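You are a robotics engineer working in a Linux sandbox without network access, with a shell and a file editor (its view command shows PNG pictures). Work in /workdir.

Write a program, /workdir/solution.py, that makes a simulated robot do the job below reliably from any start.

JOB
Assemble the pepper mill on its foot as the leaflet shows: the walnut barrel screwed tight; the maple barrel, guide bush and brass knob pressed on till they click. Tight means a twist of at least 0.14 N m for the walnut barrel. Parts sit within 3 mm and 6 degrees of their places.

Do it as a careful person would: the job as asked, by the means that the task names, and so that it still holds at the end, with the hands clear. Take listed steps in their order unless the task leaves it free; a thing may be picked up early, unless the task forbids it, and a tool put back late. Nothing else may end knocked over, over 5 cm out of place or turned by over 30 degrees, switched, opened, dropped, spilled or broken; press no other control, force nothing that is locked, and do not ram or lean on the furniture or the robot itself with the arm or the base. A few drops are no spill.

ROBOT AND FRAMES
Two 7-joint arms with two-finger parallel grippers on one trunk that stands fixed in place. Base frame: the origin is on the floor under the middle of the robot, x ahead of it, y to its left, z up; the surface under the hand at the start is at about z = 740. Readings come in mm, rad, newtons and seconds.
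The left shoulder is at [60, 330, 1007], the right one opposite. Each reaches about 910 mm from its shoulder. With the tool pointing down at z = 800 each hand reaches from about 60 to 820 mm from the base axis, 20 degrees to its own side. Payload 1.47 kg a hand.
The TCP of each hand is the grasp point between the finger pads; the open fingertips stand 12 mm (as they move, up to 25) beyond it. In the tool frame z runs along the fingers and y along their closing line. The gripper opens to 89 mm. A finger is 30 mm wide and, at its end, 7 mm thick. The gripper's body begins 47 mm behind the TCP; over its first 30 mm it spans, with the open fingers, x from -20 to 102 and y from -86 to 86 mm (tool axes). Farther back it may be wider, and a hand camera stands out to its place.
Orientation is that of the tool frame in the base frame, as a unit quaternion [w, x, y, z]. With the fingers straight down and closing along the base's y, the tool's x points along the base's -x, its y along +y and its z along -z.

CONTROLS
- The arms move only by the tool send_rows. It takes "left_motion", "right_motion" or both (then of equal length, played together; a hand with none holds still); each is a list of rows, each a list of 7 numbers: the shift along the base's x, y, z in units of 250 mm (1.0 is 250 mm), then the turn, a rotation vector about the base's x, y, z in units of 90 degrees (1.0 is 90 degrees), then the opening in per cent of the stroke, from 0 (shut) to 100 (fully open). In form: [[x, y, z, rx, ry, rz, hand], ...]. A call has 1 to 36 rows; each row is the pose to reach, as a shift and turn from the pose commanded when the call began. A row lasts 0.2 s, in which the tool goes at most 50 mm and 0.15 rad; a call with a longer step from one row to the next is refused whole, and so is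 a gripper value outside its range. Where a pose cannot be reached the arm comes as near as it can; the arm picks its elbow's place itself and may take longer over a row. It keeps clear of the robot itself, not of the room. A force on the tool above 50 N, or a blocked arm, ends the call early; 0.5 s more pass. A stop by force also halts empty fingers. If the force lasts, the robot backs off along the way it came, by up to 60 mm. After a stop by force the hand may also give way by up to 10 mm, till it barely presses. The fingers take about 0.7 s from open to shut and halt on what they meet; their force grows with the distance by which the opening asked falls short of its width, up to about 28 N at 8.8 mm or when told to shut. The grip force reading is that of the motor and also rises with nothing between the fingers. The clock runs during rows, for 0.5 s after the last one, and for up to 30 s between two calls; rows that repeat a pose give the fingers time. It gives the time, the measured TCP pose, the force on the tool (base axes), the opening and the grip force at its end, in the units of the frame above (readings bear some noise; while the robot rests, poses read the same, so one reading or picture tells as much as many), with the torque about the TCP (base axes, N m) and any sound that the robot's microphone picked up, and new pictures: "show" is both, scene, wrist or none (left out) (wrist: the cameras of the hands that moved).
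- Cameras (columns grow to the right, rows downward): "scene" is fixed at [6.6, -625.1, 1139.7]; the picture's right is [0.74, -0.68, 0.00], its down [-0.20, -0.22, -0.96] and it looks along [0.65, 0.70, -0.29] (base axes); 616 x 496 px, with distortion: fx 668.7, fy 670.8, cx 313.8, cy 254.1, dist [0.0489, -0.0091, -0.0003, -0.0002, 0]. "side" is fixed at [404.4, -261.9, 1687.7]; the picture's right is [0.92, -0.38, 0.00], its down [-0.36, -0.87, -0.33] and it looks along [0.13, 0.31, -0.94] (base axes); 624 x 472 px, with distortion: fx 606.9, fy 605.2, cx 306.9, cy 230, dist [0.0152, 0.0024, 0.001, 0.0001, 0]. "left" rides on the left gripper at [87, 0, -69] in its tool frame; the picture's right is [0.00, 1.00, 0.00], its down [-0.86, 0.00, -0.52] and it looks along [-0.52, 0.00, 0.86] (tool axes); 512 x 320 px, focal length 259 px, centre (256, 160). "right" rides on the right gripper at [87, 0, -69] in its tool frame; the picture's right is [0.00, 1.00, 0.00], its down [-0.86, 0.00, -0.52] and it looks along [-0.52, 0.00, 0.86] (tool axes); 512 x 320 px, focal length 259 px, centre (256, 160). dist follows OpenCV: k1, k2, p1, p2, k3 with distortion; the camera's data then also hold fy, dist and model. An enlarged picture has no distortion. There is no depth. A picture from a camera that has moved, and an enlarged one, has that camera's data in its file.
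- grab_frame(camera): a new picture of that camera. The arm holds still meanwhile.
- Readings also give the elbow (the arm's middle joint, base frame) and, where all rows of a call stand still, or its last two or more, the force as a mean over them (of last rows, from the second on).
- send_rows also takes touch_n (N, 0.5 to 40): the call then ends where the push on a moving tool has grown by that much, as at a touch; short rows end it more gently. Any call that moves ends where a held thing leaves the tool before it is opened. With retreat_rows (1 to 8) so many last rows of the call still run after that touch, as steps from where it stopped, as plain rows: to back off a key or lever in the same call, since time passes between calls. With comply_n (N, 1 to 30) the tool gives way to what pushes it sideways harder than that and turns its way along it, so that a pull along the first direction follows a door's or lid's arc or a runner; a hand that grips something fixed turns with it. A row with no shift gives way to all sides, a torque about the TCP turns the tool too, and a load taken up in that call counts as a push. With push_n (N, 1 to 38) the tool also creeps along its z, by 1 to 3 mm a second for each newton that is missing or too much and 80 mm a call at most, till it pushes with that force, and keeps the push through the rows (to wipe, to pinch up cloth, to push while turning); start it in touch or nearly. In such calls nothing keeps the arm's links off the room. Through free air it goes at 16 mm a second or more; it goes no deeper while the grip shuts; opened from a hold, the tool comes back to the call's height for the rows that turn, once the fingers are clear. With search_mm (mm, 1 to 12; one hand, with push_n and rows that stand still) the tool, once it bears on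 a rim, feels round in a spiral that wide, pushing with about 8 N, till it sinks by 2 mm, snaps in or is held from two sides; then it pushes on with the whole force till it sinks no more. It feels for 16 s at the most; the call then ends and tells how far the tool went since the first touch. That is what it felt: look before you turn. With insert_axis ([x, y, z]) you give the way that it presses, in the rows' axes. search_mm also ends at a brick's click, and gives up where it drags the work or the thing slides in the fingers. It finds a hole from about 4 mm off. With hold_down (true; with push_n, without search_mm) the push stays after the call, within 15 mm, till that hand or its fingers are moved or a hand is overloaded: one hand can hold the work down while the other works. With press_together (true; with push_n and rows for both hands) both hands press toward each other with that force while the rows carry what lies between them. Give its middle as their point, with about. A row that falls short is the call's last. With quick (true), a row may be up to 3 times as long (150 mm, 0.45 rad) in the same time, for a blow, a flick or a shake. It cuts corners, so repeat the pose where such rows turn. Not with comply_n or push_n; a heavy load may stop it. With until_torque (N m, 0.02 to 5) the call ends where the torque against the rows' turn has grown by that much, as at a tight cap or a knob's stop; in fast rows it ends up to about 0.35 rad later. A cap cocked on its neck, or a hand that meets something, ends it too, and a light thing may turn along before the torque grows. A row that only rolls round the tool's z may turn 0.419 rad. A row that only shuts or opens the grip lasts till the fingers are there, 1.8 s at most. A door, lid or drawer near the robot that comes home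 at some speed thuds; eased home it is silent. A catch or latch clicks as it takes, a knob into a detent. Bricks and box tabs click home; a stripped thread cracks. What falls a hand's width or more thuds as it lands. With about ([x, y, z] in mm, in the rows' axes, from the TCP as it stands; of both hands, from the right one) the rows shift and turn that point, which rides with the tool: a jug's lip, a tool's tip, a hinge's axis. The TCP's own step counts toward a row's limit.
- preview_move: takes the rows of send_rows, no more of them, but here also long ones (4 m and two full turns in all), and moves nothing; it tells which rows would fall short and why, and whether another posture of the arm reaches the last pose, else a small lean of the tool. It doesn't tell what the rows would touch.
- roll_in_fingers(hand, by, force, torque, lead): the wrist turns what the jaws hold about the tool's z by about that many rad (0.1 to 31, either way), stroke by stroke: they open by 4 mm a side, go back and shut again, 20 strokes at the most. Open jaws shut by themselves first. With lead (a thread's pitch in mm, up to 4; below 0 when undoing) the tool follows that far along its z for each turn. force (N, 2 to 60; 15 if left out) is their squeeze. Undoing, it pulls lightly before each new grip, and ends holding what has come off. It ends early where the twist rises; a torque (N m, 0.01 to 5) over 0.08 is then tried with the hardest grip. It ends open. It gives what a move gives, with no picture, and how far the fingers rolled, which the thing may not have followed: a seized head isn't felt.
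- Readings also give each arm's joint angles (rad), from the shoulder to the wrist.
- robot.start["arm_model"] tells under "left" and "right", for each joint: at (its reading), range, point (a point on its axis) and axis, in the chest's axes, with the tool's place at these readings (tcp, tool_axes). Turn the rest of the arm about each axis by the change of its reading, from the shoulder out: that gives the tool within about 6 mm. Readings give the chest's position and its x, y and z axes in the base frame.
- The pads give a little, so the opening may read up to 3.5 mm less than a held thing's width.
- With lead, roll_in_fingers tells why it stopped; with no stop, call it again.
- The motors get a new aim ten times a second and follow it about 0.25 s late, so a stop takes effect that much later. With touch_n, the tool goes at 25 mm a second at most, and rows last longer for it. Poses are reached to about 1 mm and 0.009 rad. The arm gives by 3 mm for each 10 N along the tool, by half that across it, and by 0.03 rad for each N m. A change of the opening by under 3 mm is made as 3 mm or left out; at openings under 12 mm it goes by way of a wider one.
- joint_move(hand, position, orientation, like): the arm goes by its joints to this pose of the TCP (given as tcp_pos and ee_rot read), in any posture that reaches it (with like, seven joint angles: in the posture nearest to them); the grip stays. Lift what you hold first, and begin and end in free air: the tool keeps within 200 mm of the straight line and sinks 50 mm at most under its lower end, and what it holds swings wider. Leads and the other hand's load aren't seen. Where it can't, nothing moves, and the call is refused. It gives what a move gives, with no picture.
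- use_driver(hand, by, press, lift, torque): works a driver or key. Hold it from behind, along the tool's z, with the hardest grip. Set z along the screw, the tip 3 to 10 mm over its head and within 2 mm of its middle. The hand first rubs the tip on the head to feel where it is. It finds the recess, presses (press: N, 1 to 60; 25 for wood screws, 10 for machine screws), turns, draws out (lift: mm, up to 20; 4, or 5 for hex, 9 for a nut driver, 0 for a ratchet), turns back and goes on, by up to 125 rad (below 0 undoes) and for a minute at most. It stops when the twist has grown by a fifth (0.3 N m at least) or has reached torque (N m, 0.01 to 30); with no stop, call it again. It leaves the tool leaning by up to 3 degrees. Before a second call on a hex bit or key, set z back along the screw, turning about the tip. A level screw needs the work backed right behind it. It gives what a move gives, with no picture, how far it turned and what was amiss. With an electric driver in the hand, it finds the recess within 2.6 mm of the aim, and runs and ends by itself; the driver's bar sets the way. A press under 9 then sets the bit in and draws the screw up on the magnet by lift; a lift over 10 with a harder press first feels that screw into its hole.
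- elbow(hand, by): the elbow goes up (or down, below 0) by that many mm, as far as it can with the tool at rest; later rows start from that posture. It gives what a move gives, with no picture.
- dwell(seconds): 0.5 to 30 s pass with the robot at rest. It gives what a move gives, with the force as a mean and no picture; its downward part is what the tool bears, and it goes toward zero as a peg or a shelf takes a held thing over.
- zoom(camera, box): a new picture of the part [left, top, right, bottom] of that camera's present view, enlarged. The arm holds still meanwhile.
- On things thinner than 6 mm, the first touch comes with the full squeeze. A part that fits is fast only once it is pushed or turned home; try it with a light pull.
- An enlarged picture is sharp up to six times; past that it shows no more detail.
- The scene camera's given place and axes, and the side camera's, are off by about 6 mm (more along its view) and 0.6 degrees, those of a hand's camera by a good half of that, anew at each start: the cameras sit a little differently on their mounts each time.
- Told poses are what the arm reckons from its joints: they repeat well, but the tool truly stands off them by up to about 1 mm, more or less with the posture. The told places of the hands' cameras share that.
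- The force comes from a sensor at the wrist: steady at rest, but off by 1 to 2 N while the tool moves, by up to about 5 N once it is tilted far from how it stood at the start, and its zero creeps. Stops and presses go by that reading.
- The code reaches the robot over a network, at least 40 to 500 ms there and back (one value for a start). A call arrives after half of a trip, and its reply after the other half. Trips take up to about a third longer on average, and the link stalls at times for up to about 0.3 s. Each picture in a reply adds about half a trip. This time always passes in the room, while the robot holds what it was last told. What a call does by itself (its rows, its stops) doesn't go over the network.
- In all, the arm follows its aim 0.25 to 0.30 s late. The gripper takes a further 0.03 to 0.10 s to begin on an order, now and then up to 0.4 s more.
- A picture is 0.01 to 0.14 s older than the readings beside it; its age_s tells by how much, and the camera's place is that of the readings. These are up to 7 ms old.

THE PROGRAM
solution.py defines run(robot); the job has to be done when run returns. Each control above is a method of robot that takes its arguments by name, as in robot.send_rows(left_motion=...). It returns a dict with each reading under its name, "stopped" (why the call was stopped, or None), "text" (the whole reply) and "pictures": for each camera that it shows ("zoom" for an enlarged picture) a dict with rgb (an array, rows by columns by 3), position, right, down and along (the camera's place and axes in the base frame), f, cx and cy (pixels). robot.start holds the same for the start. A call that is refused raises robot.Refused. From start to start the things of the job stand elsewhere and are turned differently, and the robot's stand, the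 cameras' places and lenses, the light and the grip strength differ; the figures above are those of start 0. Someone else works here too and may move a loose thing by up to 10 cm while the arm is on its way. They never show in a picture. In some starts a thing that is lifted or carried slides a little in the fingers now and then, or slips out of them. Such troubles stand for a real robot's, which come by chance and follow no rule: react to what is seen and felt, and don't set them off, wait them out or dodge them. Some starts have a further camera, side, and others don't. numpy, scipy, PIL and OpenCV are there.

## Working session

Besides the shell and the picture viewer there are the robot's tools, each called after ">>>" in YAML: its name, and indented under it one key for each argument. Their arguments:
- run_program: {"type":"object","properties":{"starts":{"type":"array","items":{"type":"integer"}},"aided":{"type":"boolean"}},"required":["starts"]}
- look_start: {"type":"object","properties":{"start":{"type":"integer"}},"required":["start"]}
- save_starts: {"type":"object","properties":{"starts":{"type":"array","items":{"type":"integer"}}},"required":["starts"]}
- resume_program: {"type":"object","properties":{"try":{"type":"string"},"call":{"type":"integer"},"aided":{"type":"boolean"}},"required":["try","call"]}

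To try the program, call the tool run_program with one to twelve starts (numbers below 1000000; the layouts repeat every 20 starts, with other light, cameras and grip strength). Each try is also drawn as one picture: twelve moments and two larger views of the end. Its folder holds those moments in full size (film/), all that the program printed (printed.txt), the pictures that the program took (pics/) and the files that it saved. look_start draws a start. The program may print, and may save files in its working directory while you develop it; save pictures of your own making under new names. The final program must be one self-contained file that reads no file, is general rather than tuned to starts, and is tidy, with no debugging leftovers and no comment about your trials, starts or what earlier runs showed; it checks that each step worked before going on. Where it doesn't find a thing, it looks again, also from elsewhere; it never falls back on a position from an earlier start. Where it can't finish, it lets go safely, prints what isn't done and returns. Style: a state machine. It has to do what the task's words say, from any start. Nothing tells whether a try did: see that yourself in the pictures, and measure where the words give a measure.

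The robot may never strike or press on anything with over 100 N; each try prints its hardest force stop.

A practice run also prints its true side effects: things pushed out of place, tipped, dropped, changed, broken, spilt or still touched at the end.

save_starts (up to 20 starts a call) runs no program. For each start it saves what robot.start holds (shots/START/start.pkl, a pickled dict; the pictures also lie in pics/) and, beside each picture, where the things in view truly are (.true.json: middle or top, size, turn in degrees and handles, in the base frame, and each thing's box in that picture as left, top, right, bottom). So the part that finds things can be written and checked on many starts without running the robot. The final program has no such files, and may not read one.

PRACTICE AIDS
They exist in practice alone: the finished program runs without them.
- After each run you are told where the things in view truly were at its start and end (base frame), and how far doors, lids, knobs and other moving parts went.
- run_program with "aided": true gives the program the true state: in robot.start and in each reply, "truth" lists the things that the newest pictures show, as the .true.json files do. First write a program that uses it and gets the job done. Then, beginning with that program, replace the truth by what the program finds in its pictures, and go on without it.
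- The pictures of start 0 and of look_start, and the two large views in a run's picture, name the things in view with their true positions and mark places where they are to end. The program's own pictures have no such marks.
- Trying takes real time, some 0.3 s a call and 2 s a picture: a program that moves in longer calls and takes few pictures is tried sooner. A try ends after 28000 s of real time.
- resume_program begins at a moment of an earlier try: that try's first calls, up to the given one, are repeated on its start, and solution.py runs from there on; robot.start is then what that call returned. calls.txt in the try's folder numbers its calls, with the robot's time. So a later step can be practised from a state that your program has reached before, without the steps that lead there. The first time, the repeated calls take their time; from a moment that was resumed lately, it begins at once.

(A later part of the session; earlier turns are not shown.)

```bash
cd /workdir && cat src/f_board.py src/g_moves.py src_dev/y_conf.py src_dev/z_dev.py build.sh
```

```text
# ---------------------------------------------------------------- sights

Sight = namedtuple('Sight', 'eye pose weight')


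def sight_of(name, shape, view, guess, sigma, other_guesses=()):
    """Find a shape near a pose. A picture tells its direction well and, by its size, its distance roughly."""
    pose, share = locate(shape, view, guess, sigma)
    for other in other_guesses:
        if share < 0.6:
            pose, share = max([(pose, share), locate(shape, view, other, sigma)], key=lambda fit: fit[1])
    if share < 0.45:
        raise Lost(f'the {PARTS[name].title} is not where it should be')
    ray = shape.middle(pose) - view.eye
    along, distance = np.outer(unit(ray), unit(ray)), np.linalg.norm(ray)
    across_error, along_error = 0.03 + 0.0008 * distance, distance * (0.002 + shape.rough / shape.radius)
    return Sight(view.eye, pose, (np.eye(3) - along) / across_error + along / along_error)


def crossing(sights, mean, sigma):
    """The place that suits the sights and a first guess best. Older sights count if they agree with the last."""
    last = sights[-1]
    sights = [s for s in sights if np.linalg.norm(np.cross(s.pose[:3] - last.pose[:3], unit(last.pose[:3] - last.eye))) < 3]
    rows = np.vstack([s.weight for s in sights] + [np.diag(1 / np.array(sigma))])
    sides = np.hstack([s.weight @ s.pose[:3] for s in sights] + [mean / sigma])
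    return np.linalg.lstsq(rows, sides, rcond=None)[0]


class Tracker:
    """Follows a thing that rests at a known height through a series of sights."""

    def __init__(self, name, shape, pose, tilt):
        self.name, self.shape, self.pose, self.tilt = name, shape, pose, tilt
        self.level, self.sights = pose[2], []

    def see(self, view, spread):
        self.sights.append(sight_of(self.name, self.shape, view, self.pose, doubt(spread, 0.8, self.tilt)))
        self.pose = pose_of(crossing(self.sights, np.r_[self.pose[:2], self.level], [30, 30, 0.7]), self.pose[3:])

    def look(self, hand, spread):
        self.see(hand.look(self.shape.hull(self.pose), 4 + 2 * spread), spread)


# ---------------------------------------------------------------- the board

INWARD_TURNS = (45, 35, 55, 27, 65, 75, 85, 18)     # see Hand.turn; the easiest first
OUTWARD_TURNS = (315, 325, 305, 295, 285)


def best_of(options):
    return max(options, key=lambda option: option[0])


def ways_to_grip(hand, name, pose):
    """(cost, pose, attitude) for each way to take a part. One that lies is best taken so that it can be stood up."""
    if abs(pose[5]) > 0.7:
        return [(0.5 * rank + 6 * (turn > 180), pose, hand.attitude(pose[:3], turn))
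                for rank, turn in enumerate(INWARD_TURNS + OUTWARD_TURNS)]
    ends = [pose, shape_of(name).flipped(pose)]
    tilt = TILT - 90 if name == 'shaft' else -60
    return ([(0, end, attitude(azimuth_of(end[3:]), tilt)) for end in ends[:1 + (name in REVERSIBLE)]]
            + [(25, pose, attitude(azimuth_of(end[3:]), 0)) for end in ends])


class Board:
    """The board, and what is known of the things on it."""

    def __init__(self):
        self.corners = self.middle = None
        self.mill = None            # the middle of the foot's underside
        self.built = {'foot': 0}    # heights of the parts in the mill
        self.loose = {}             # poses of the other parts

    def things(self, without=()):
        poses = {**self.loose, **{name: pose_of(self.mill + height * UP) for name, height in self.built.items()}}
        return {name: pose for name, pose in poses.items() if name not in without}

    def stack_below(self, height, origin=0):
        """The mill so far, to be fitted over a stretch up to a height, or up to the foot's rim."""
        span = (height - 30, height) if height == ROD_TOP else (height - 45, max(height, height_of('foot')) + 0.5)
        return stack_of({name: level - origin for name, level in self.built.items()}, np.array(span) - origin)

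    def floor(self, points):
        sides = self.corners[1:3] - self.corners[:2]
        within = abs((points[:, :2] - self.middle) @ unit(sides).T) < np.linalg.norm(sides, axis=1) / 2 + 3
        return np.where(within.all(1), BOARD_HEIGHT, TABLE_HEIGHT)

    def posts(self, points, without=()):
        """Takes the things as upright cylinders. Gives how far each point is beside each, and their tops."""
        posts = np.array([(*pose[:2], max(OUTLINES[name])[0], pose[2] + height_of(name))
                          for name, pose in self.things(without).items()]).reshape(-1, 4)
        return np.linalg.norm(points[:, None, :2] - posts[:, :2], axis=2) - posts[:, 2], posts[:, 3]

    def room(self, points, without=()):
        beside, tops = self.posts(points, without)
        return np.maximum(beside, points[:, 2:] - tops).min(initial=100)

    def skyline(self, points, held):
        """The height of what stands, or may stand unseen, under and near each point."""
        unseen = [height_of(name) for name in PARTS.keys() - self.things().keys() - {held}]
        beside, tops = self.posts(points)
        return np.where(beside < 18, tops, 0).max(1, initial=BOARD_HEIGHT + max(unseen, default=0))

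    def free_spots(self, near):
        spots = [np.r_[self.middle + offset, BOARD_HEIGHT] for offset in product(range(-90, 61, 30), range(-180, 181, 30))]
        return sorted(spots, key=lambda spot: 0.04 * np.linalg.norm(spot - near) - min(self.room(spot[None]), 60))[:4]

    def merit(self, hand, points, pos, rot, without=()):
        """How good a pose of the tool is, for the room round its points, for their way out and for the arm."""
        points = points @ rot.T + pos
        room = min(self.room(points - depth * rot[:, 2], without) for depth in (0, 25, 50, 75))
        overlap = max((self.floor(points) - points[:, 2]).max() - 2, 2 - room, 0)
        return min(room, 14) - 4 * overlap - hand.strain(pos, rot) - 0.02 * np.linalg.norm((pos - hand.shoulder)[:2])

    def grip_merit(self, hand, name, pose, rot):
        at_mill = np.linalg.norm((pose[:3] - self.mill)[:2]) < 20
        without = {name, *self.built} if at_mill else {name}
        return self.merit(hand, hand_points(PARTS[name].width + 18), *grasp(name, pose, rot), without)

    def attitude_at_mill(self, hand, name, turns, tilt=TILT):
        """The best (merit, attitude) for a hand that has a part at its place in the mill."""
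        home = pose_of(self.mill + PARTS[name].home * UP)
        attitudes = [hand.attitude(self.mill, turn, tilt) for turn in turns]
        return best_of((self.grip_merit(hand, name, home, rot) - 0.5 * rank, rot) for rank, rot in enumerate(attitudes))

    def bare(self, view):
        """The view with the known things painted over."""
        known = np.any([drawn_area(Shape([OUTLINES[name]]), pose, view) for name, pose in self.things().items()], 0)
        image = view.image.copy()
        image[cv2.dilate(known.astype(np.uint8), np.ones((13, 13), np.uint8)) > 0] = wood_colour(view)
        return View(image, view.eye, view.axes, view.focal, view.centre, view.blocked)


# ---------------------------------------------------------------- ways of moving

class Arms:
    """Both hands, and how they get about over the board."""

    def __init__(self, robot, board):
        self.board = board
        self.hands = Hand(robot, 'left'), Hand(robot, 'right')
        self.hand = self.hands[0]       # the one at work

    @property
    def other(self):
        return self.hands[self.hand is self.hands[0]]

    def work_with(self, hand):
        """Give the room over the board to one hand."""
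        self.hand = hand
        self.park(self.other)

    def nearest(self, point):
        return min(self.hands, key=lambda hand: np.linalg.norm(point - hand.shoulder))

    def clear_level(self, hand, pos, rot):
        """The TCP's height on the way to a pose: over everything, or with a load just over what is near the way."""
        turn, levels = Rotation.from_matrix(rot @ hand.aim_rot.T).as_rotvec(), []
        for share in np.linspace(0, 1, 15):
            points = hand.points() @ (turn_by(share * turn) @ hand.aim_rot).T
            points[:, :2] += (hand.aim + share * (pos - hand.aim))[:2]
            tops = self.board.skyline(points, hand.load[0]) if hand.load else BOARD_HEIGHT + ROD_TOP + 3
            levels.append((tops + 15 - points[:, 2]).max())
        return max(levels)

    def cross(self, hand, pos, rot):
        """Rise clear and go over to a pose, staying above it if it is low."""
        if not hand.load and abs(hand.turn(pos, rot) - hand.turn(hand.aim, hand.aim_rot)) > 110:
            self.park(hand, hand.turn(pos, rot))
        level = self.clear_level(hand, pos, rot)
        hand.move(np.r_[hand.aim[:2], max(level, hand.aim[2])])
        if not hand.load:
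            hand.settle()
        hand.move(np.r_[pos[:2], max(level, pos[2])], rot)

    def travel(self, hand, pos, rot):
        self.cross(hand, pos, rot)
        if hand.aim[2] > pos[2] + 1:
            hand.move(pos, rot, touch_n=TOUCH + 1)

    def park(self, hand, turn=None):
        """Take a hand out of the way, pointing down, and give it another turn there if asked."""
        x, y = self.board.middle
        place = np.array([min(x - 110, 430), hand.sign * max(hand.sign * y + 280, 300), 1060])
        if np.linalg.norm(hand.aim - place) > 30:
            self.cross(hand, place, hand.attitude(place, np.clip(hand.turn(hand.aim, hand.aim_rot), 25, 335), 0))
        if turn is not None:
            hand.swing(hand.attitude(place, turn, 0))

    def look_down(self, points, aside=0, margin=0):
        """A view of the points from above and behind, moved aside toward the middle of the nearer hand's range."""
        middle = points.mean(0)
        hand = self.nearest(middle)
        self.work_with(hand)
        ahead = heading(hand.downward(middle - [130, 0, 0]))[0]
        spot = middle - 130 * ahead + [0, np.copysign(aside, 200 * hand.sign - middle[1]), 0]
        spot = np.clip(spot, (260, -380, 0), (590, 380, 0))
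        hand.asked = STROKE
        self.cross(hand, spot, hand.downward(spot))
        return hand.look(points, margin)

    def take(self, hand, name, shape, pose, rot, higher=0.0):
        """Close in on a thing, looking at it on the way, and shut the fingers on it. Gives its pose."""
        part, thing = PARTS[name], Tracker(name, shape, pose, 0.005 if pose[5] == 1 else 0.03)
        pos, tool = grasp(name, pose, rot, higher)
        hand.asked = part.width + 18
        self.cross(hand, pos - (110 * heading(rot)[0] if rot[2, 0] < -0.3 else 70 * rot[:, 2]), tool)
        for spread, short in ((6, 70), (3, 4), (2, 0)):
            thing.look(hand, spread)
            pos = grasp(name, thing.pose, rot, higher)[0]
            if short:
                hand.move(pos - short * tool[:, 2], tool, touch_n=TOUCH + 1)
        if hand.sink(pos, 1.5):
            hand.move(hand.aim + 0.8 * UP)
        hand.grip(part.width - 3.5 if name in SPRINGY else 0)
        if hand.is_empty(name) or hand.opening > part.width + 2:
            raise Lost(f'the fingers missed the {part.title}')
        return thing.pose

    def let_go(self, hand, width):
        """Open the fingers and draw back along them."""
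        hand.load = None
        hand.grip(width + 13)
        hand.move(hand.aim - 65 * hand.aim_rot[:, 2])

RESUME = None
DROPS = {}


# ---- development wrapper
import pickle, sys, time, traceback
np.set_printoptions(precision=2, suppress=True, linewidth=200)
_out = open('trace.txt', 'w')
def say(*a): print(*a, file=_out, flush=True)
_print = print
def print(*a, **k):
    _print(*a, **k)
    if 'file' not in k: _print('!!', *a, file=_out, flush=True)
class Rec:
    def __init__(s, r):
        s.r = r; s.start = r.start; s.Refused = r.Refused; s.log = []; s.truth = {}; s.t = 0; s.note(r.start)
    def note(s, rep):
        t = rep.get('truth')
        if t:
            for x in (t.get('things', t) if isinstance(t, dict) else t): s.truth[x['name']] = dict(x, at=len(s.log))
        s.t = rep.get('time') or s.t
    def __getattr__(s, m):
        def call(**kw):
            try: rep = getattr(s.r, m)(**kw)
            except s.Refused as e:
                s.log.append((m, kw, str(e))); raise
            q = dict(rep); q['pictures'] = {c: {k: v for k, v in p.items() if k != 'rgb'} for c, p in (rep.get('pictures') or {}).items()}
            s.log.append((m, kw, q)); s.note(rep)
            odd = [l[:150] for l in (rep.get('text') or '').split('\n') if l and not l.startswith(('left_', 'right_', 'time', 'chest')) and 'joints allow' not in l]
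            if odd and m != 'zoom': say('    #%d %s' % (len(s.log), m), odd)
            return rep
        return call
    def true(s, name):
        t = [t for k, t in s.truth.items() if name in k and not (name == 'coil' and 'seat' in k) and t['at'] == len(s.log)]
        return '' if not t else 'TRUE %s z%s t%s' % (t[0]['centre'][:2], t[0]['foot_top_z'], t[0]['tilt'])
REC = None; FITS = []; HOOK = []
_locate = locate
def locate(shape, view, mean, sigma, **k):
    pose, share = _locate(shape, view, mean, sigma, **k); FITS.append((pose, share))
    if isinstance(shape, Fingers): say('  fingers', pose[:3], round(share, 2))
    return pose, share
_sight_of = sight_of
def sight_of(name, shape, view, mean, sigma, *o):
    FITS.clear()
    try: return _sight_of(name, shape, view, mean, sigma, *o)
    finally:
        p, share = max(FITS, key=lambda f: f[1])
        say('  #%d see %-6s' % (len(REC.log), name), p[:3], 'lean', np.degrees(np.arcsin(p[3:5])).round(1) if p[5] > .7 else p[3:], 'd', p[:3] - mean[:3], 'share %.2f' % share, 'first %.2f' % FITS[0][1] if len(FITS) > 1 else '', REC.true(name))
        for h in HOOK: h(name, shape, view, mean, p, share)
_crossing = crossing
def crossing(*a):
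    p = _crossing(*a); say('        ->', p); return p
_things_in = things_in
def things_in(*a):
    f = _things_in(*a); say('  #%d survey' % len(REC.log), {n: (round(float(s), 2), *[int(round(v)) for v in p[:2]]) for n, (s, p) in f.items()}); return f
import io
STATES = []
class _P(pickle.Pickler):
    def persistent_id(s, o):
        if o is REC: return 'REC'
        if isinstance(o, type) and globals().get(o.__name__) is o and o.__name__ in 'Job Hand Board Tracker Shape Sight Part'.split(): return o.__name__
class _U(pickle.Unpickler):
    def persistent_load(s, n): return globals()[n]
def keep(job, m):
    b = io.BytesIO(); _P(b).dump(job); STATES.append((len(REC.log), m, b.getvalue()))
def induce(job, m):
    how = DROPS.get((job.name, m))
    if how is None or not job.hand.load: return
    del DROPS[job.name, m]; h = job.hand; load = h.load
    shift, roll = how
    rot = turn_by(np.radians(roll) * h.rot[:, 1]) @ h.aim_rot
    h.move(h.aim + max(shift[2], 0) * UP); h.move(h.aim + shift * np.array([1, 1, 0]), rot)
    h.load = None; h.grip(h.opening + 20); REC.dwell(seconds=2)
    raise Slipped('induced drop')
def _wrap(cls, m, text):
    f = getattr(cls, m)
    def g(self, *a, **k):
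        if cls is Job:
            say('== %s %s  #%d t=%.0f' % (m, self.name, len(REC.log), REC.t)); keep(self, m); induce(self, m)
        r = f(self, *a, **k)
        if text: say('  #%d %s' % (len(REC.log), m), text(self, r, a))
        return r
    setattr(cls, m, g)
for m in 'find_board find_fingers survey calibrate search sight_mill pick carry aim lower back_off return_to_mill press hold_mill screw recover finish give_up'.split(): _wrap(Job, m, None)
_wrap(Job, 'choose', lambda s, r, a: '%s pose %s pick turn %.0f x %.2f mill turn %.0f' % (s.hand.side, s.last_seen, s.hand.turn(s.last_seen[:3], s.pick_rot), s.pick_rot[2, 0], s.hand.turn(s.board.mill, s.mill_rot)))
_wrap(Job, 'inspect', lambda s, r, a: s.board.loose[s.name])
_wrap(Job, 'put_down', lambda s, r, a: '%s turn %.0f x %.2f' % (s.last_seen, s.hand.turn(s.hand.pos, s.hand.rot), s.hand.rot[2, 0]))
_wrap(Hand, 'swing', lambda s, r, a: '%s %s' % (s.side, np.array(s.joints)))
_sightings = sightings
def sightings(*a):
    f = _sightings(*a)
    if len(a) > 5: say('  #%d tile' % len(REC.log), *['%.2f %s' % (s, p) for s, p, _ in sorted(f, key=lambda x: -x[0])[:3]])
    return f
_twist = Job.twist
def twist(s, axis):
    r = _twist(s, axis); say('      #%d twist %.3f' % (len(REC.log), r), *[x for h in s.hands for x in (h.force, h.torque)]); return r
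Job.twist = twist
_wrap(Job, 'check', lambda s, r, a: '')
_wrap(Hand, 'calibrate_turn', lambda s, r, a: '%s %s eye %s turn %s' % (s.side, r, s.eye - CAMERA_PLACE, np.degrees(Rotation.from_matrix(s.axes.T @ CAMERA_AXES).as_rotvec())))
_wrap(Hand, 'sink', lambda s, r, a: '%s touched %s pos %s load %s F %s op %.1f' % (s.side, r, s.pos, s.load_pose()[:3] if s.load else '', s.force, s.opening))
_wrap(Hand, 'push', lambda s, r, a: 'sunk %.1f clicks %d' % (r, s.clicks))
_wrap(Hand, 'grip', lambda s, r, a: '%s asked %.0f opening %.1f pos %s' % (s.side, a[0], s.opening, s.pos))
_send = Hand.send
def send(self, shifts, turns=None, pressing=False, **o):
    r = _send(self, shifts, turns, pressing, **o)
    if pressing or 'until_torque' in o: say('      #%d press' % len(REC.log), self.pos, 'aim', self.aim - self.pos, 'F', self.force, 'T', self.torque)
    return r
Hand.send = send
def run(robot):
    global REC
    REC = Rec(robot); t0 = time.time()
    try:
        if RESUME:
            n, m, b = [s for s in pickle.load(open('/workdir/runs/%s/states.pkl' % RESUME[0], 'rb')) if s[0] == RESUME[1]][RESUME[2]]
            job = _U(io.BytesIO(b)).load(); job.run(getattr(job, m))
        else: Job(REC).run()
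    except Exception: print(traceback.format_exc())
    finally:
        print('calls', len(REC.log), 'robot time', REC.t)
        if type(robot).__name__ != 'Replay': pickle.dump((robot.start, REC.log), open('replies.pkl', 'wb')); pickle.dump(STATES, open('states.pkl', 'wb'))
#!/bin/sh
cd /workdir; cat src/*.py > solution.py
if [ "$1" = dev ]; then cat src_dev/*.py >> solution.py; fi
python3 -c "import ast;ast.parse(open('solution.py').read())" && wc -l solution.py
```

```bash
cd /workdir && cat src/c_vision.py src/d_survey.py && cat summ.py && ls runs | tail -12
```

```text
# ---------------------------------------------------------------- geometry and edge fitting

def unit(v):
    return v / np.linalg.norm(v, axis=-1, keepdims=True)


def turn_by(rotvec):
    return Rotation.from_rotvec(rotvec).as_matrix()


def turn_onto(start, end):
    """The least rotation that takes one unit vector to another."""
    swing = np.cross(start, end) + [0, 1e-12, 0]
    return turn_by(unit(swing) * np.arctan2(np.linalg.norm(swing), start @ end))


def pose_of(point, axis=UP):
    """A turned part's pose: the middle of its underside, and its axis."""
    return np.r_[point, axis]


def lean(pose):
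    return turn_onto(UP, pose[3:])


def swung(pose, height, axis):
    """The pose with another axis, turned about the point at a height on the old one."""
    return pose_of(pose[:3] + height * (pose[3:] - axis), axis)


def doubt(across, height, tilt, dip=None):
    """Standard deviations of a pose."""
    return np.array([across, across, height, tilt, tilt, dip or tilt], float)


class Shape:
    """A turned body, given by closed outlines that run up their outer side.

    Only its span of heights is fitted. rough tells how far the real edges may lie off the outlines.
    """

    def __init__(self, loops, span=(-np.inf, np.inf), rough=0.06):
        self.rough = rough
        loops = [np.array(loop, float) for loop in loops]
        self.a = np.vstack(loops)
        self.b = np.vstack([np.roll(loop, -1, 0) for loop in loops])
        before = np.vstack([np.roll(loop, 1, 0) for loop in loops])
        self.normal = unit((self.b - self.a) @ [[0, -1], [1, 0]])
        self.normal_before = unit((self.a - before) @ [[0, -1], [1, 0]])
        self.crease = (self.normal * self.normal_before).sum(1) < np.cos(np.radians(38))
        self.bottom, self.top = np.clip(span, self.a[:, 1].min(), self.a[:, 1].max())
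        self.radius = self.a[(self.a[:, 1] >= self.bottom) & (self.a[:, 1] <= self.top), 0].max()

    def middle(self, pose):
        return pose[:3] + pose[3:] * (self.top + self.bottom) / 2

    def flipped(self, pose):
        return swung(pose, (self.top + self.bottom) / 2, -pose[3:])

    def lowest(self, pose):
        """The height of its lowest point."""
        return pose[2] + min((self.a @ [-np.hypot(*pose[3:5]), pose[5]]).min(), 0)

    def resting(self, spot, axis):
        """Its pose when it rests with its middle over a spot and its axis turned so."""
        pose = pose_of(np.zeros(3), axis)
        return pose_of(spot - np.r_[self.middle(pose)[:2], self.lowest(pose)], axis)

    def hull(self, pose):
        """Points on the ends of the cylinder round the span."""
        phi = np.arange(16) * np.pi / 8
        ring = self.radius * np.c_[np.cos(phi), np.sin(phi), 0 * phi]
        return np.vstack([ring + self.bottom * UP, ring + self.top * UP]) @ lean(pose).T + pose[:3]

    def hides(self, points, eye):
        """Which of the points the body hides from the eye (all in its own frame)."""
        way = unit(eye - points)
        nr, nz = self.normal.T
        rest = (self.normal * self.a).sum(1) - nz * points[:, 2:]
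        qa = nr ** 2 * (way[:, :2] ** 2).sum(1)[:, None] - (nz * way[:, 2:]) ** 2 + 1e-12
        qb = nr ** 2 * (points[:, :2] * way[:, :2]).sum(1)[:, None] + rest * nz * way[:, 2:]
        qc = nr ** 2 * (points[:, :2] ** 2).sum(1)[:, None] - rest ** 2
        root = np.sqrt(np.maximum(qb ** 2 - qa * qc, 0))
        side = self.b - self.a
        hidden = np.zeros(len(points), bool)
        for t in ((root - qb) / qa, (-root - qb) / qa):
            dr = np.hypot(points[:, :1] + t * way[:, :1], points[:, 1:2] + t * way[:, 1:2]) - self.a[:, 0]
            dz = points[:, 2:] + t * way[:, 2:] - self.a[:, 1]
            along = (dr * side[:, 0] + dz * side[:, 1]) / (side ** 2).sum(1)
            hidden |= ((t > 0.1) & (abs(dr * nr + dz * nz) < 1e-3) & (along >= 0) & (along <= 1)).any(1)
        return hidden

    def edges(self, eye, step):
        """Points and tangents of the silhouettes and creases that the eye sees."""
        reach, bearing = np.hypot(eye[0], eye[1]), np.arctan2(eye[1], eye[0])
        rows = []
        for a, b, n, m, crease in zip(self.a, self.b, self.normal, self.normal_before, self.crease):
            count = int(2 * np.pi * a[0] / step)
            phi = (np.arange(count) + 0.5) * 2 * np.pi / max(count, 1)
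            front = [k[0] * (reach * np.cos(phi) - a[0]) + k[1] * (eye[2] - a[1]) > 0 for k in (n, m)]
            phi = phi[(front[0] != front[1]) | (crease & front[0])]
            rows.append(np.c_[phi, np.tile([*a, *unit(n + m), 0, 0, 1], (len(phi), 1))])
            if abs(n[0]) > 0.01 and max(a[0], b[0]) > 0:
                cos = (n[0] * a[0] - n[1] * (eye[2] - a[1])) / (n[0] * reach)
                count = int(np.linalg.norm(b - a) / step + 0.5)
                if abs(cos) < 1 and count:
                    line = a + (np.arange(count)[:, None] + 0.5) / count * (b - a)
                    for phi in (np.arccos(cos), -np.arccos(cos)):
                        rows.append(np.c_[np.full(count, phi), line, np.tile([*n, *unit(b - a), 0], (count, 1))])
        rows = np.vstack(rows)
        phi, r, z, nr, nz, tr, tz, tphi = rows[(rows[:, 2] >= self.bottom) & (rows[:, 2] <= self.top)].T
        c, s = np.cos(phi + bearing), np.sin(phi + bearing)
        points = np.c_[r * c, r * s, z]
        tangents = np.c_[tr * c - tphi * s, tr * s + tphi * c, tz]
        seen = ~self.hides(points + 0.04 * np.c_[nr * c, nr * s, nz], eye)
        return points[seen], tangents[seen]


def height_of(name):
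    return max(z for _, z in OUTLINES[name])


def shape_of(name):
    span = (0, 45) if name == 'shaft' else (-np.inf, np.inf)
    return Shape([OUTLINES[name]], span, 0.2 if name in ('coil', 'knob') else 0.06)


def stack_of(heights, span=(-np.inf, np.inf)):
    return Shape([np.array(OUTLINES[name]) + [0, height] for name, height in heights.items()], span)


class View:
    """A picture, its camera's place, and a test for what stands in the camera's way."""

    def __init__(self, image, eye, axes, focal, centre, blocked=None):
        self.image, self.eye, self.axes, self.focal, self.centre = image, eye, axes, focal, np.array(centre)
        self.blocked = blocked or (lambda points: np.zeros(len(points), bool))
        self.size = np.array(image.shape[1::-1])
        self.smooth = cv2.GaussianBlur(image, (0, 0), 0.9)
        self.gx, self.gy = (cv2.Sobel(self.smooth, cv2.CV_32F, *d, ksize=1, scale=0.5) for d in ((1, 0), (0, 1)))
        self.faint = max(1.6 * float(np.median(np.linalg.norm(np.dstack([self.gx, self.gy]), axis=2))), 0.008)
        self._half = self._maps = None

    def behind(self, shape, pose):
        """This view, with what the shape at that pose hides left out as well."""
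        turn = lean(pose)

        def blocked(points):
            return self.blocked(points) | shape.hides((points - pose[:3]) @ turn, (self.eye - pose[:3]) @ turn)
        return View(self.image, self.eye, self.axes, self.focal, self.centre, blocked)

    def halved(self, times):
        if times == 0:
            return self
        if self._half is None:
            image = cv2.resize(self.image, None, fx=0.5, fy=0.5, interpolation=cv2.INTER_AREA)
            self._half = View(image, self.eye, self.axes, self.focal / 2, (self.centre - 0.5) / 2, self.blocked)
        return self._half.halved(times - 1)

    def project(self, points):
        d = (points - self.eye) @ self.axes.T
        return self.focal * d[..., :2] / d[..., 2:] + self.centre

    def ray(self, pixels):
        d = (np.asarray(pixels, float) - self.centre) / self.focal
        return d @ self.axes[:2] + self.axes[2]

    def on_level(self, pixels, z):
        ray = self.ray(pixels)
        return self.eye + ray * (z - self.eye[2]) / ray[..., 2:]

    def mm_per_pixel(self, point):
        return max((point - self.eye) @ self.axes[2], 20.0) / self.focal

    def inside(self, pixels, margin=3):
        return ((pixels > margin) & (pixels < self.size - 1 - margin)).all(-1)

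    def sample(self, pixels):
        pixels = pixels.astype(np.float32)
        return cv2.remap(self.smooth, pixels[..., 0], pixels[..., 1], cv2.INTER_LINEAR, borderMode=cv2.BORDER_REPLICATE)

    def trace(self, points, tangents):
        """Pixels and normals of edge points, their drawn length, and how they move with the points."""
        pixels = self.project(points)
        depth = (points - self.eye) @ self.axes[2]
        slope = (self.focal * self.axes[:2] - (pixels - self.centre)[:, :, None] * self.axes[2]) / depth[:, None, None]
        drawn = np.einsum('nij,nj->ni', slope, tangents)
        length = np.linalg.norm(drawn, axis=1) + 1e-9
        normals = drawn[:, ::-1] * [1, -1] / length[:, None]
        return pixels, normals, length * depth / self.focal, np.einsum('ni,nij->nj', normals, slope)

    def nearest_edges(self, pixels, normals, reach):
        """Offset of the likeliest edge along each normal, and its strength from 0 to 1."""
        k = np.arange(-reach - 2, reach + 3.0)
        line = pixels[:, None] + k[:, None] * normals[:, None]
        sideways = (normals[:, ::-1] * [1, -1])[:, None]
        colour = sum(self.sample(line + j * sideways) for j in (-1.5, 0, 1.5)) / 3
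        rise = np.linalg.norm(colour[:, 2:] - colour[:, :-2], axis=2) / 2
        left, mid, right = rise[:, :-2], rise[:, 1:-1], rise[:, 2:]
        strength = mid ** 2 / (mid ** 2 + self.faint ** 2) * ((mid >= left) & (mid > right))
        offset = k[2:-2] + 0.5 * (right - left) / np.maximum(2 * mid - left - right, 1e-6)
        best = np.arange(len(pixels)), (strength * mid ** 0.25 * np.exp(-(k[2:-2] / reach) ** 2)).argmax(1)
        return np.clip(offset[best], -reach, reach), strength[best]

    def shift_scores(self, pixels, normals, weights, reach):
        """How well the edge points match, for each whole shift of up to reach pixels."""
        if self._maps is None:
            self._maps = []
            for angle in np.arange(12) * np.pi / 12:
                c, s = np.cos(angle), np.sin(angle)
                across = np.linalg.norm(c * self.gx + s * self.gy, axis=2)
                rise = np.maximum(across - 1.5 * np.linalg.norm(c * self.gy - s * self.gx, axis=2), 0)
                self._maps.append((rise / (rise + 1.5 * self.faint)).astype(np.float32))
        total = np.zeros((2 * reach + 1, 2 * reach + 1), np.float32)
        bins = np.rint(np.arctan2(normals[:, 1], normals[:, 0]) * 12 / np.pi).astype(int) % 12
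        for (u, v), k, weight in zip(np.rint(pixels).astype(int) - reach, bins, weights):
            part = self._maps[k][max(v, 0):max(v + 2 * reach + 1, 0), max(u, 0):max(u + 2 * reach + 1, 0)]
            total[max(-v, 0):max(-v, 0) + part.shape[0], max(-u, 0):max(-u, 0) + part.shape[1]] += weight * part
        return total / max(weights.sum(), 1e-9)


def visible_edges(shape, pose, view, spacing=4.0):
    turn = lean(pose)
    points, tangents = shape.edges((view.eye - pose[:3]) @ turn, spacing * view.mm_per_pixel(pose[:3]))
    points, tangents = points @ turn.T + pose[:3], tangents @ turn.T
    free = ~view.blocked(points)
    return points[free], tangents[free]


def matched(view, points, tangents, reach):
    """Edge points in the picture with their offsets, robust weights, slopes and the share that matches."""
    pixels, normals, length, slope = view.trace(points, tangents)
    keep = view.inside(pixels)
    if keep.sum() < 6:
        return points[:0], np.zeros(0), np.zeros(0), slope[:0], 0.0
    offset, strength = view.nearest_edges(pixels[keep], normals[keep], reach)
    weight = length[keep] * strength * np.maximum(1 - (offset / (reach + 0.3)) ** 2, 0) ** 2
    share = weight.sum() / length[keep].sum()
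    return points[keep], offset, weight * 120 / max(length[keep].sum(), 30), slope[keep], share


def refine(shape, view, pose, mean, sigma, reaches):
    """Pull a pose onto the edges in a view. Gives the pose and the share of its edges that match."""
    share = 0.0
    for reach in reaches:
        points, offset, weight, slope, share = matched(view, *visible_edges(shape, pose, view), reach)
        jacobian = np.c_[slope, np.cross(np.cross(points - pose[:3], slope), pose[3:])]
        pose = pose + np.linalg.solve(np.diag(sigma ** -2.0) + jacobian.T @ (weight[:, None] * jacobian),
                                      (mean - pose) / sigma ** 2 + jacobian.T @ (weight * offset))
        pose[3:] = unit(pose[3:])
    return pose, share


def peaks(scores, count):
    rows, columns = np.nonzero(scores == cv2.dilate(scores, np.ones((5, 5), np.uint8)))
    order = np.argsort(-scores[rows, columns])[:count]
    return np.c_[columns[order], rows[order]]


def locate(shape, view, mean, sigma, thorough=True):
    """Search a view for a shape near a pose. Gives the best pose and its share of matching edges."""
    middle = shape.middle(mean)
    width = max(2 * shape.radius, 14) / view.mm_per_pixel(middle)
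    finest = int(np.clip(np.log2(1.5 * shape.rough / view.mm_per_pixel(middle)), 0, 2))
    top = int(np.clip(np.log2(width / 44), finest, 2))
    coarse = view.halved(top)
    pixels, normals, length, _ = coarse.trace(*visible_edges(shape, mean, coarse, 2.0))
    reach = int(min(3 * sigma[:3].max() / coarse.mm_per_pixel(middle), 60)) + 2
    grid = np.stack(np.meshgrid(*[np.arange(-reach, reach + 1)] * 2), -1)
    rays = unit(coarse.ray(coarse.project(middle) + grid))
    depth = (rays * (middle - view.eye) / sigma[:3] ** 2).sum(-1) / (rays ** 2 / sigma[:3] ** 2).sum(-1)
    shifts = view.eye + rays * depth[..., None] - middle
    scores = coarse.shift_scores(pixels, normals, length, reach) - 0.006 * ((shifts / sigma[:3]) ** 2).sum(-1)

    def fit(pose, first):
        for level in range(first, finest - 1, -1):
            reaches = (3, 3, 2, 2) if level == first else (3, 2, 2)
            pose, share = refine(shape, view.halved(level), pose, mean, sigma, reaches)
        return share - 0.006 * (((pose - mean) / sigma) ** 2).sum(), pose, share

    starts = [mean + np.r_[shifts[v, u], 0, 0, 0] for u, v in peaks(scores.astype(np.float32), 4)]
    fits = [fit(pose, top) for pose in starts] + [fit(pose, max(top - 1, finest)) for pose in (mean, starts[0])]
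    _, best, share = max(fits, key=lambda found: found[0])
    if thorough and share < 0.8:
        step = 3 * view.halved(finest).mm_per_pixel(middle)
        deeper = (middle - view.eye) * min(step / max(shape.radius, (shape.top - shape.bottom) / 2), 0.03)
        hops = (deeper, step * view.axes[1], step * view.axes[0])
        fits += [fit(np.r_[best[:3] + sign * hop, mean[3:]], finest) for hop in hops for sign in (1, -1)]
    return max(fits, key=lambda found: found[0])[1:]


# ---------------------------------------------------------------- finding things on the board

def wooden(colours):
    red, green, blue = np.moveaxis(colours, -1, 0)
    return (abs(red - green - 0.16) < 0.1) & (abs(green - blue - 0.29) < 0.13) & (green > 4.6)


def board_in(views, z):
    """Corners of the largest wooden patch that the views show at height z, or None."""
    cell = 3.0
    grid = np.stack(np.meshgrid(np.arange(100, 1000, cell), np.arange(-700, 700, cell), z, indexing='ij'), -1)[:, :, 0]
    wood = np.zeros(grid.shape[:2], bool)
    for view in views:
        pixels = view.project(grid)
        wood |= view.inside(pixels, 0) & wooden(view.sample(pixels))
    wood = cv2.morphologyEx(wood.astype(np.uint8), cv2.MORPH_OPEN, np.ones((9, 9), np.uint8))
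    count, labels, stats, _ = cv2.connectedComponentsWithStats(wood)
    if count < 2 or stats[1:, cv2.CC_STAT_AREA].max() * cell ** 2 < 40000:
        return None
    patch = grid[labels == 1 + stats[1:, cv2.CC_STAT_AREA].argmax()]
    return cv2.boxPoints(cv2.minAreaRect(patch[:, :2].astype(np.float32)))


def depth_inside(corners, point):
    return cv2.pointPolygonTest(corners, (float(point[0]), float(point[1])), True)


def drawn_area(shape, pose, view):
    pixels = view.project(visible_edges(shape, pose, view, 2.0)[0])
    area = np.zeros(view.image.shape[:2], np.uint8)
    if len(pixels) > 2:
        cv2.fillConvexPoly(area, cv2.convexHull(np.rint(pixels).astype(np.int32)), 1)
    return area.astype(bool)


def wood_colour(view):
    wood = wooden(view.smooth)
    return np.median(view.smooth[wood] if wood.any() else view.smooth[0], 0)


def tint_of(area, view):
    """Mean colour of an area against the wood: brightness, red over green, green over blue."""
    red, green, blue = view.smooth[area].mean(0) - wood_colour(view)
    return np.array([green, red - green, green - blue])


def spot_under(pixel, view, corners):
    """Where a pixel's ray meets the board or, beside it, the table."""
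    spot = view.on_level(pixel, BOARD_HEIGHT)
    return spot if depth_inside(corners, spot) > -4 else view.on_level(pixel, TABLE_HEIGHT)


def ways_to_rest(name):
    """The directions that a part's axis may have after a fall."""
    phi = (np.arange(36) + 0.5) * np.pi / 18
    axes = np.vstack([UP, -UP, np.c_[np.cos(phi), np.sin(phi), 0 * phi]])
    return axes[axes[:, 2] > axes[:, 0]] if name in REVERSIBLE else axes


def sightings(shape, tint, view, corners, margin, axes=(UP,)):
    """Poses in which the shape may rest within a margin of the board: (score, pose, area in the picture)."""
    fallen = len(axes) > 1
    size = max(shape.radius, fallen * (shape.top - shape.bottom) / 2)
    size /= view.mm_per_pixel(view.on_level(view.size / 2, BOARD_HEIGHT))
    coarse, reach = view.halved(int(np.clip(np.log2(size / 11), 0, 1 + fallen))), 24 if fallen else 16
    rough = []
    for cell in product(*(range(reach, length + reach, 2 * reach) for length in coarse.size)):
        spot = spot_under(cell, coarse, corners)
        if depth_inside(corners, spot) > -margin - 1.5 * reach * coarse.mm_per_pixel(spot):
            for axis in axes:
                pixels, normals, length, _ = coarse.trace(*visible_edges(shape, shape.resting(spot, axis), coarse, 2.0))
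                scores = coarse.shift_scores(pixels, normals, length, reach)
                rough += [(scores[j, i], cell + np.array([i, j]) - reach, axis) for i, j in peaks(scores, 2)]
    tried, found = [], []
    for _, pixel, axis in sorted(rough, key=lambda item: -item[0]):
        spot = spot_under(pixel, coarse, corners)
        if depth_inside(corners, spot) < -margin or any(np.linalg.norm(spot - a) < 8 and axis @ b > 0.8 for a, b in tried):
            continue
        tried.append((spot, axis))
        sigma = doubt(2.5, 1.5, 0.003) if axis[2] else doubt(3, 1.5, 0.12, 0.04)
        pose, share = locate(shape, view, shape.resting(spot, axis), sigma, thorough=False)
        area = drawn_area(shape, pose, view)
        if share > 0.3 and area.any():
            miss = (tint_of(area, view) - tint) / [0.18, 0.05, 0.05] if tint is not None else np.zeros(3)
            found.append((share - (0.01 if fallen else 0.025) * (miss ** 2).sum(), pose, area))
        if len(tried) == (16 if fallen else 8):
            break
    return found


def things_in(view, wanted, corners):
    """The best sighting (score, pose) of each wanted (shape, tint) that stands on the board; no two overlap."""
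    offers = [(name, *sighting) for name, (shape, tint) in wanted.items()
              for sighting in sightings(shape, tint, view, corners, 15)]
    found, taken = {}, np.zeros(view.image.shape[:2], bool)
    for name, score, pose, area in sorted(offers, key=lambda offer: -offer[1] - 0.04 * np.log(offer[3].sum())):
        if name not in found and score > 0.42 and taken[area].mean() < 0.5:
            found[name] = score, pose
            taken |= area
    return found
import sys,re,glob
for pat in sys.argv[1:]:
  for f in sorted(glob.glob(f'/workdir/runs/{pat}*/trace.txt')):
    L=open(f).read().split('\n'); out=[]; st=''; maxF=0; low=[]; tw=[]
    for l in L:
        if l.startswith('=='): st=l.split()[1]; nm=l.split()[2]
        m=re.search(r'#(\d+) see (\w+) +\[(.*?)\] lean \[(.*?)\] d \[(.*?)\] share (\S+)',l)
        if m:
            le=[float(x) for x in m[4].split()]; d=[float(x) for x in m[5].split()]
            if float(m[6])<.56: low.append(f'#{m[1]}{m[2]}:{m[6]}')
            if st=='check' and m[2]!='foot' and (abs(d[2])>.9 or max(map(abs,le))>1.5): out.append(f'{nm}:gap{d[2]:.1f}/{(le[0]**2+le[1]**2)**.5:.1f}d')
        m=re.search(r'press \[.*F \[(.*?)\]',l)
        if m: maxF=max(maxF,float(m[1].split()[2]))
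        m=re.search(r'push sunk (\S+) clicks (\d)',l)
        if m: out.append(f'{nm}:{st[0]}{maxF:.0f}N/{m[1]}'+('*' if m[2]!='0' else '')); maxF=0
        m=re.search(r'twist (\S+)',l)
        if m: tw.append(m[1]); maxF=0
        if l.startswith('!!') and 'calls' not in l: out.append('<'+l[3:60]+'>')
        if re.search('thud|crack|reach|above 50|blocked',l): out.append('['+l.strip()[:70]+']')
    print(f.split('/')[-2],' '.join(out),'| twist',*tw,'| low',*low)
020_start18
020_start19
021_start11
022_start11
023_start11
023_start12
024_start1
024_start10
024_start13
024_start16
024_start19
024_start5
```

>>> run_program:
  starts: [10,0,2,3]
  aided: true

```text
start 10: the program ran to its end; ended at 865 s after 469 calls; force stops 0; side effects: none; picture: runs/025_start10/film.png
truly, at the start (base frame, mm): mill foot middle [602.0, -49.0, 766.0], turned -89.0 degrees; grinder shaft middle [650.0, 46.0, 830.0], turned -89.0 degrees; coil spring middle [475.0, 39.0, 761.0], turned -89.0 degrees; ring burr middle [474.0, 129.0, 765.0], turned -89.0 degrees; blue spring seat middle [565.0, 50.0, 758.0], turned -89.0 degrees; purple band middle [478.0, -151.0, 758.0], turned -89.0 degrees; domed mill head middle [585.0, -245.0, 771.0], turned -89.0 degrees; steel collar middle [558.0, -155.0, 758.0], turned -89.0 degrees; walnut barrel middle [648.0, -154.0, 788.0], turned -89.0 degrees; maple barrel middle [644.0, 136.0, 775.0], turned -89.0 degrees; guide bush middle [480.0, -241.0, 762.0], turned -89.0 degrees; brass knob middle [554.0, 135.0, 763.0], turned -89.0 degrees; assembly board middle [562.0, -50.0, 747.0], turned -89.0 degrees; yellow cloth middle [595.0, 410.0, 762.0], its own corners [[538.0, 470.0, 741.0], [489.0, 369.0, 744.0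], [673.0, 409.0, 741.0], [638.0, 522.0, 741.0]], 24% lying open
truly, at the end (base frame, mm): mill foot middle [603.0, -50.0, 766.0], turned -90.0 degrees; grinder shaft middle [603.0, -50.0, 838.0], turned -95.0 degrees; coil spring middle [619.0, 118.0, 760.0], turned -38.0 degrees; ring burr middle [602.0, -50.0, 773.0], turned -96.0 degrees; blue spring seat middle [603.0, -50.0, 789.0], turned -99.0 degrees; purple band middle [602.0, -50.0, 825.0], turned -85.0 degrees; domed mill head middle [603.0, -50.0, 888.0], turned -71.0 degrees; steel collar middle [603.0, -50.0, 909.0], turned -81.0 degrees; walnut barrel middle [603.0, -50.0, 804.0], turned -96.0 degrees; maple barrel middle [603.0, -50.0, 850.0], turned -106.0 degrees; guide bush middle [603.0, -50.0, 872.0], turned -75.0 degrees; brass knob middle [603.0, -50.0, 923.0], turned -102.0 degrees; yellow cloth middle [595.0, 410.0, 762.0], its own corners [[538.0, 470.0, 741.0], [489.0, 369.0, 744.0], [673.0, 409.0, 741.0], [638.0, 522.0, 741.0]], 24% lying open; assembly board middle [562.0, -50.0, 747.0], turned -89.0 degrees
Setback: the coil spring slipped out of the fingers
calls 469 robot time 865.0

start 0: the program ran to its end; ended at 898 s after 490 calls; force stops 0; side effects: none; picture: runs/025_start0/film.png
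truly, at the start (base frame, mm): mill foot middle [610.0, -45.0, 766.0], turned -90.0 degrees; grinder shaft middle [660.0, 50.0, 830.0], turned -90.0 degrees; coil spring middle [485.0, 45.0, 761.0], turned -90.0 degrees; ring burr middle [485.0, 135.0, 765.0], turned -90.0 degrees; blue spring seat middle [575.0, 55.0, 758.0], turned -90.0 degrees; purple band middle [485.0, -145.0, 758.0], turned -90.0 degrees; domed mill head middle [590.0, -240.0, 771.0], turned -90.0 degrees; steel collar middle [565.0, -150.0, 758.0], turned -90.0 degrees; walnut barrel middle [655.0, -150.0, 788.0], turned -90.0 degrees; maple barrel middle [655.0, 140.0, 775.0], turned -90.0 degrees; guide bush middle [485.0, -235.0, 762.0], turned -90.0 degrees; brass knob middle [565.0, 140.0, 763.0], turned -90.0 degrees; assembly board middle [570.0, -45.0, 747.0], turned -90.0 degrees
truly, at the end (base frame, mm): mill foot middle [615.0, -54.0, 766.0], turned -92.0 degrees; grinder shaft middle [615.0, -54.0, 838.0], turned -101.0 degrees; coil spring middle [615.0, -54.0, 783.0], turned -93.0 degrees; ring burr middle [615.0, -54.0, 773.0], turned -103.0 degrees; blue spring seat middle [615.0, -54.0, 794.0], turned -98.0 degrees; purple band middle [614.0, -54.0, 825.0], turned -87.0 degrees; domed mill head middle [615.0, -54.0, 888.0], turned -73.0 degrees; steel collar middle [614.0, -54.0, 909.0], turned -101.0 degrees; walnut barrel middle [615.0, -54.0, 804.0], turned -99.0 degrees; maple barrel middle [615.0, -54.0, 850.0], turned -107.0 degrees; guide bush middle [615.0, -54.0, 872.0], turned -76.0 degrees; brass knob middle [615.0, -54.0, 923.0], turned -105.0 degrees; yellow cloth middle [595.0, 410.0, 762.0], its own corners [[538.0, 470.0, 741.0], [489.0, 369.0, 744.0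], [673.0, 409.0, 741.0], [638.0, 522.0, 741.0]], 24% lying open; assembly board middle [570.0, -45.0, 747.0], turned -90.0 degrees
calls 490 robot time 897.9

start 2: the program ran to its end; ended at 906 s after 464 calls; force stops 0; side effects: none; picture: runs/025_start2/film.png
truly, at the start (base frame, mm): mill foot middle [610.0, 105.0, 766.0], turned -90.0 degrees; grinder shaft middle [660.0, 200.0, 830.0], turned -90.0 degrees; coil spring middle [485.0, 195.0, 761.0], turned -90.0 degrees; ring burr middle [485.0, 285.0, 765.0], turned -90.0 degrees; blue spring seat middle [575.0, 205.0, 758.0], turned -90.0 degrees; purple band middle [485.0, 5.0, 758.0], turned -90.0 degrees; domed mill head middle [590.0, -90.0, 771.0], turned -90.0 degrees; steel collar middle [565.0, 0.0, 758.0], turned -90.0 degrees; walnut barrel middle [655.0, 0.0, 788.0], turned -90.0 degrees; maple barrel middle [655.0, 290.0, 775.0], turned -90.0 degrees; guide bush middle [485.0, -85.0, 762.0], turned -90.0 degrees; brass knob middle [565.0, 290.0, 763.0], turned -90.0 degrees; assembly board middle [570.0, 105.0, 747.0], turned -90.0 degrees
truly, at the end (base frame, mm): mill foot middle [611.0, 106.0, 766.0], turned -91.0 degrees; grinder shaft middle [611.0, 106.0, 838.0], turned -101.0 degrees; coil spring middle [611.0, 105.0, 783.0], turned -94.0 degrees; ring burr middle [611.0, 106.0, 773.0], turned -108.0 degrees; blue spring seat middle [611.0, 106.0, 794.0], turned -83.0 degrees; purple band middle [611.0, 106.0, 825.0], turned -77.0 degrees; domed mill head middle [611.0, 106.0, 888.0], turned -75.0 degrees; steel collar middle [611.0, 106.0, 909.0], turned -80.0 degrees; walnut barrel middle [611.0, 106.0, 804.0], turned -75.0 degrees; maple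 barrel middle [611.0, 106.0, 850.0], turned -110.0 degrees; guide bush middle [611.0, 106.0, 872.0], turned -68.0 degrees; brass knob middle [611.0, 106.0, 923.0], turned -108.0 degrees; yellow cloth middle [595.0, 560.0, 762.0], its own corners [[538.0, 620.0, 741.0], [489.0, 519.0, 744.0], [674.0, 559.0, 741.0], [638.0, 672.0, 741.0]], 24% lying open; assembly board middle [570.0, 105.0, 747.0], turned -90.0 degrees
calls 464 robot time 905.4

start 3: the program ran to its end; ended at 865 s after 469 calls; force stops 0; side effects: none; picture: runs/025_start3/film.png
truly, at the start (base frame, mm): mill foot middle [510.0, 105.0, 766.0], turned -90.0 degrees; grinder shaft middle [560.0, 200.0, 830.0], turned -90.0 degrees; coil spring middle [385.0, 195.0, 761.0], turned -90.0 degrees; ring burr middle [385.0, 285.0, 765.0], turned -90.0 degrees; blue spring seat middle [475.0, 205.0, 758.0], turned -90.0 degrees; purple band middle [385.0, 5.0, 758.0], turned -90.0 degrees; domed mill head middle [490.0, -90.0, 771.0], turned -90.0 degrees; steel collar middle [465.0, 0.0, 758.0], turned -90.0 degrees; walnut barrel middle [555.0, 0.0, 788.0], turned -90.0 degrees; maple barrel middle [555.0, 290.0, 775.0], turned -90.0 degrees; guide bush middle [385.0, -85.0, 762.0], turned -90.0 degrees; brass knob middle [465.0, 290.0, 763.0], turned -90.0 degrees; assembly board middle [470.0, 105.0, 747.0], turned -90.0 degrees
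truly, at the end (base frame, mm): mill foot middle [510.0, 105.0, 766.0], turned -91.0 degrees; grinder shaft middle [510.0, 105.0, 838.0], turned -103.0 degrees; coil spring middle [511.0, 104.0, 783.0], turned -95.0 degrees; ring burr middle [510.0, 104.0, 773.0], turned -111.0 degrees; blue spring seat middle [510.0, 105.0, 794.0], turned -91.0 degrees; purple band middle [510.0, 105.0, 825.0], turned -72.0 degrees; domed mill head middle [511.0, 105.0, 888.0], turned -72.0 degrees; steel collar middle [510.0, 104.0, 909.0], turned -78.0 degrees; walnut barrel middle [510.0, 105.0, 804.0], turned -73.0 degrees; maple barrel middle [510.0, 105.0, 850.0], turned -113.0 degrees; guide bush middle [510.0, 105.0, 872.0], turned -64.0 degrees; brass knob middle [510.0, 105.0, 923.0], turned -110.0 degrees; yellow cloth middle [495.0, 560.0, 762.0], its own corners [[438.0, 620.0, 741.0], [389.0, 519.0, 744.0], [573.0, 560.0, 741.0], [537.0, 672.0, 741.0]], 24% lying open; assembly board middle [470.0, 105.0, 747.0], turned -90.0 degrees
calls 469 robot time 865.1
```

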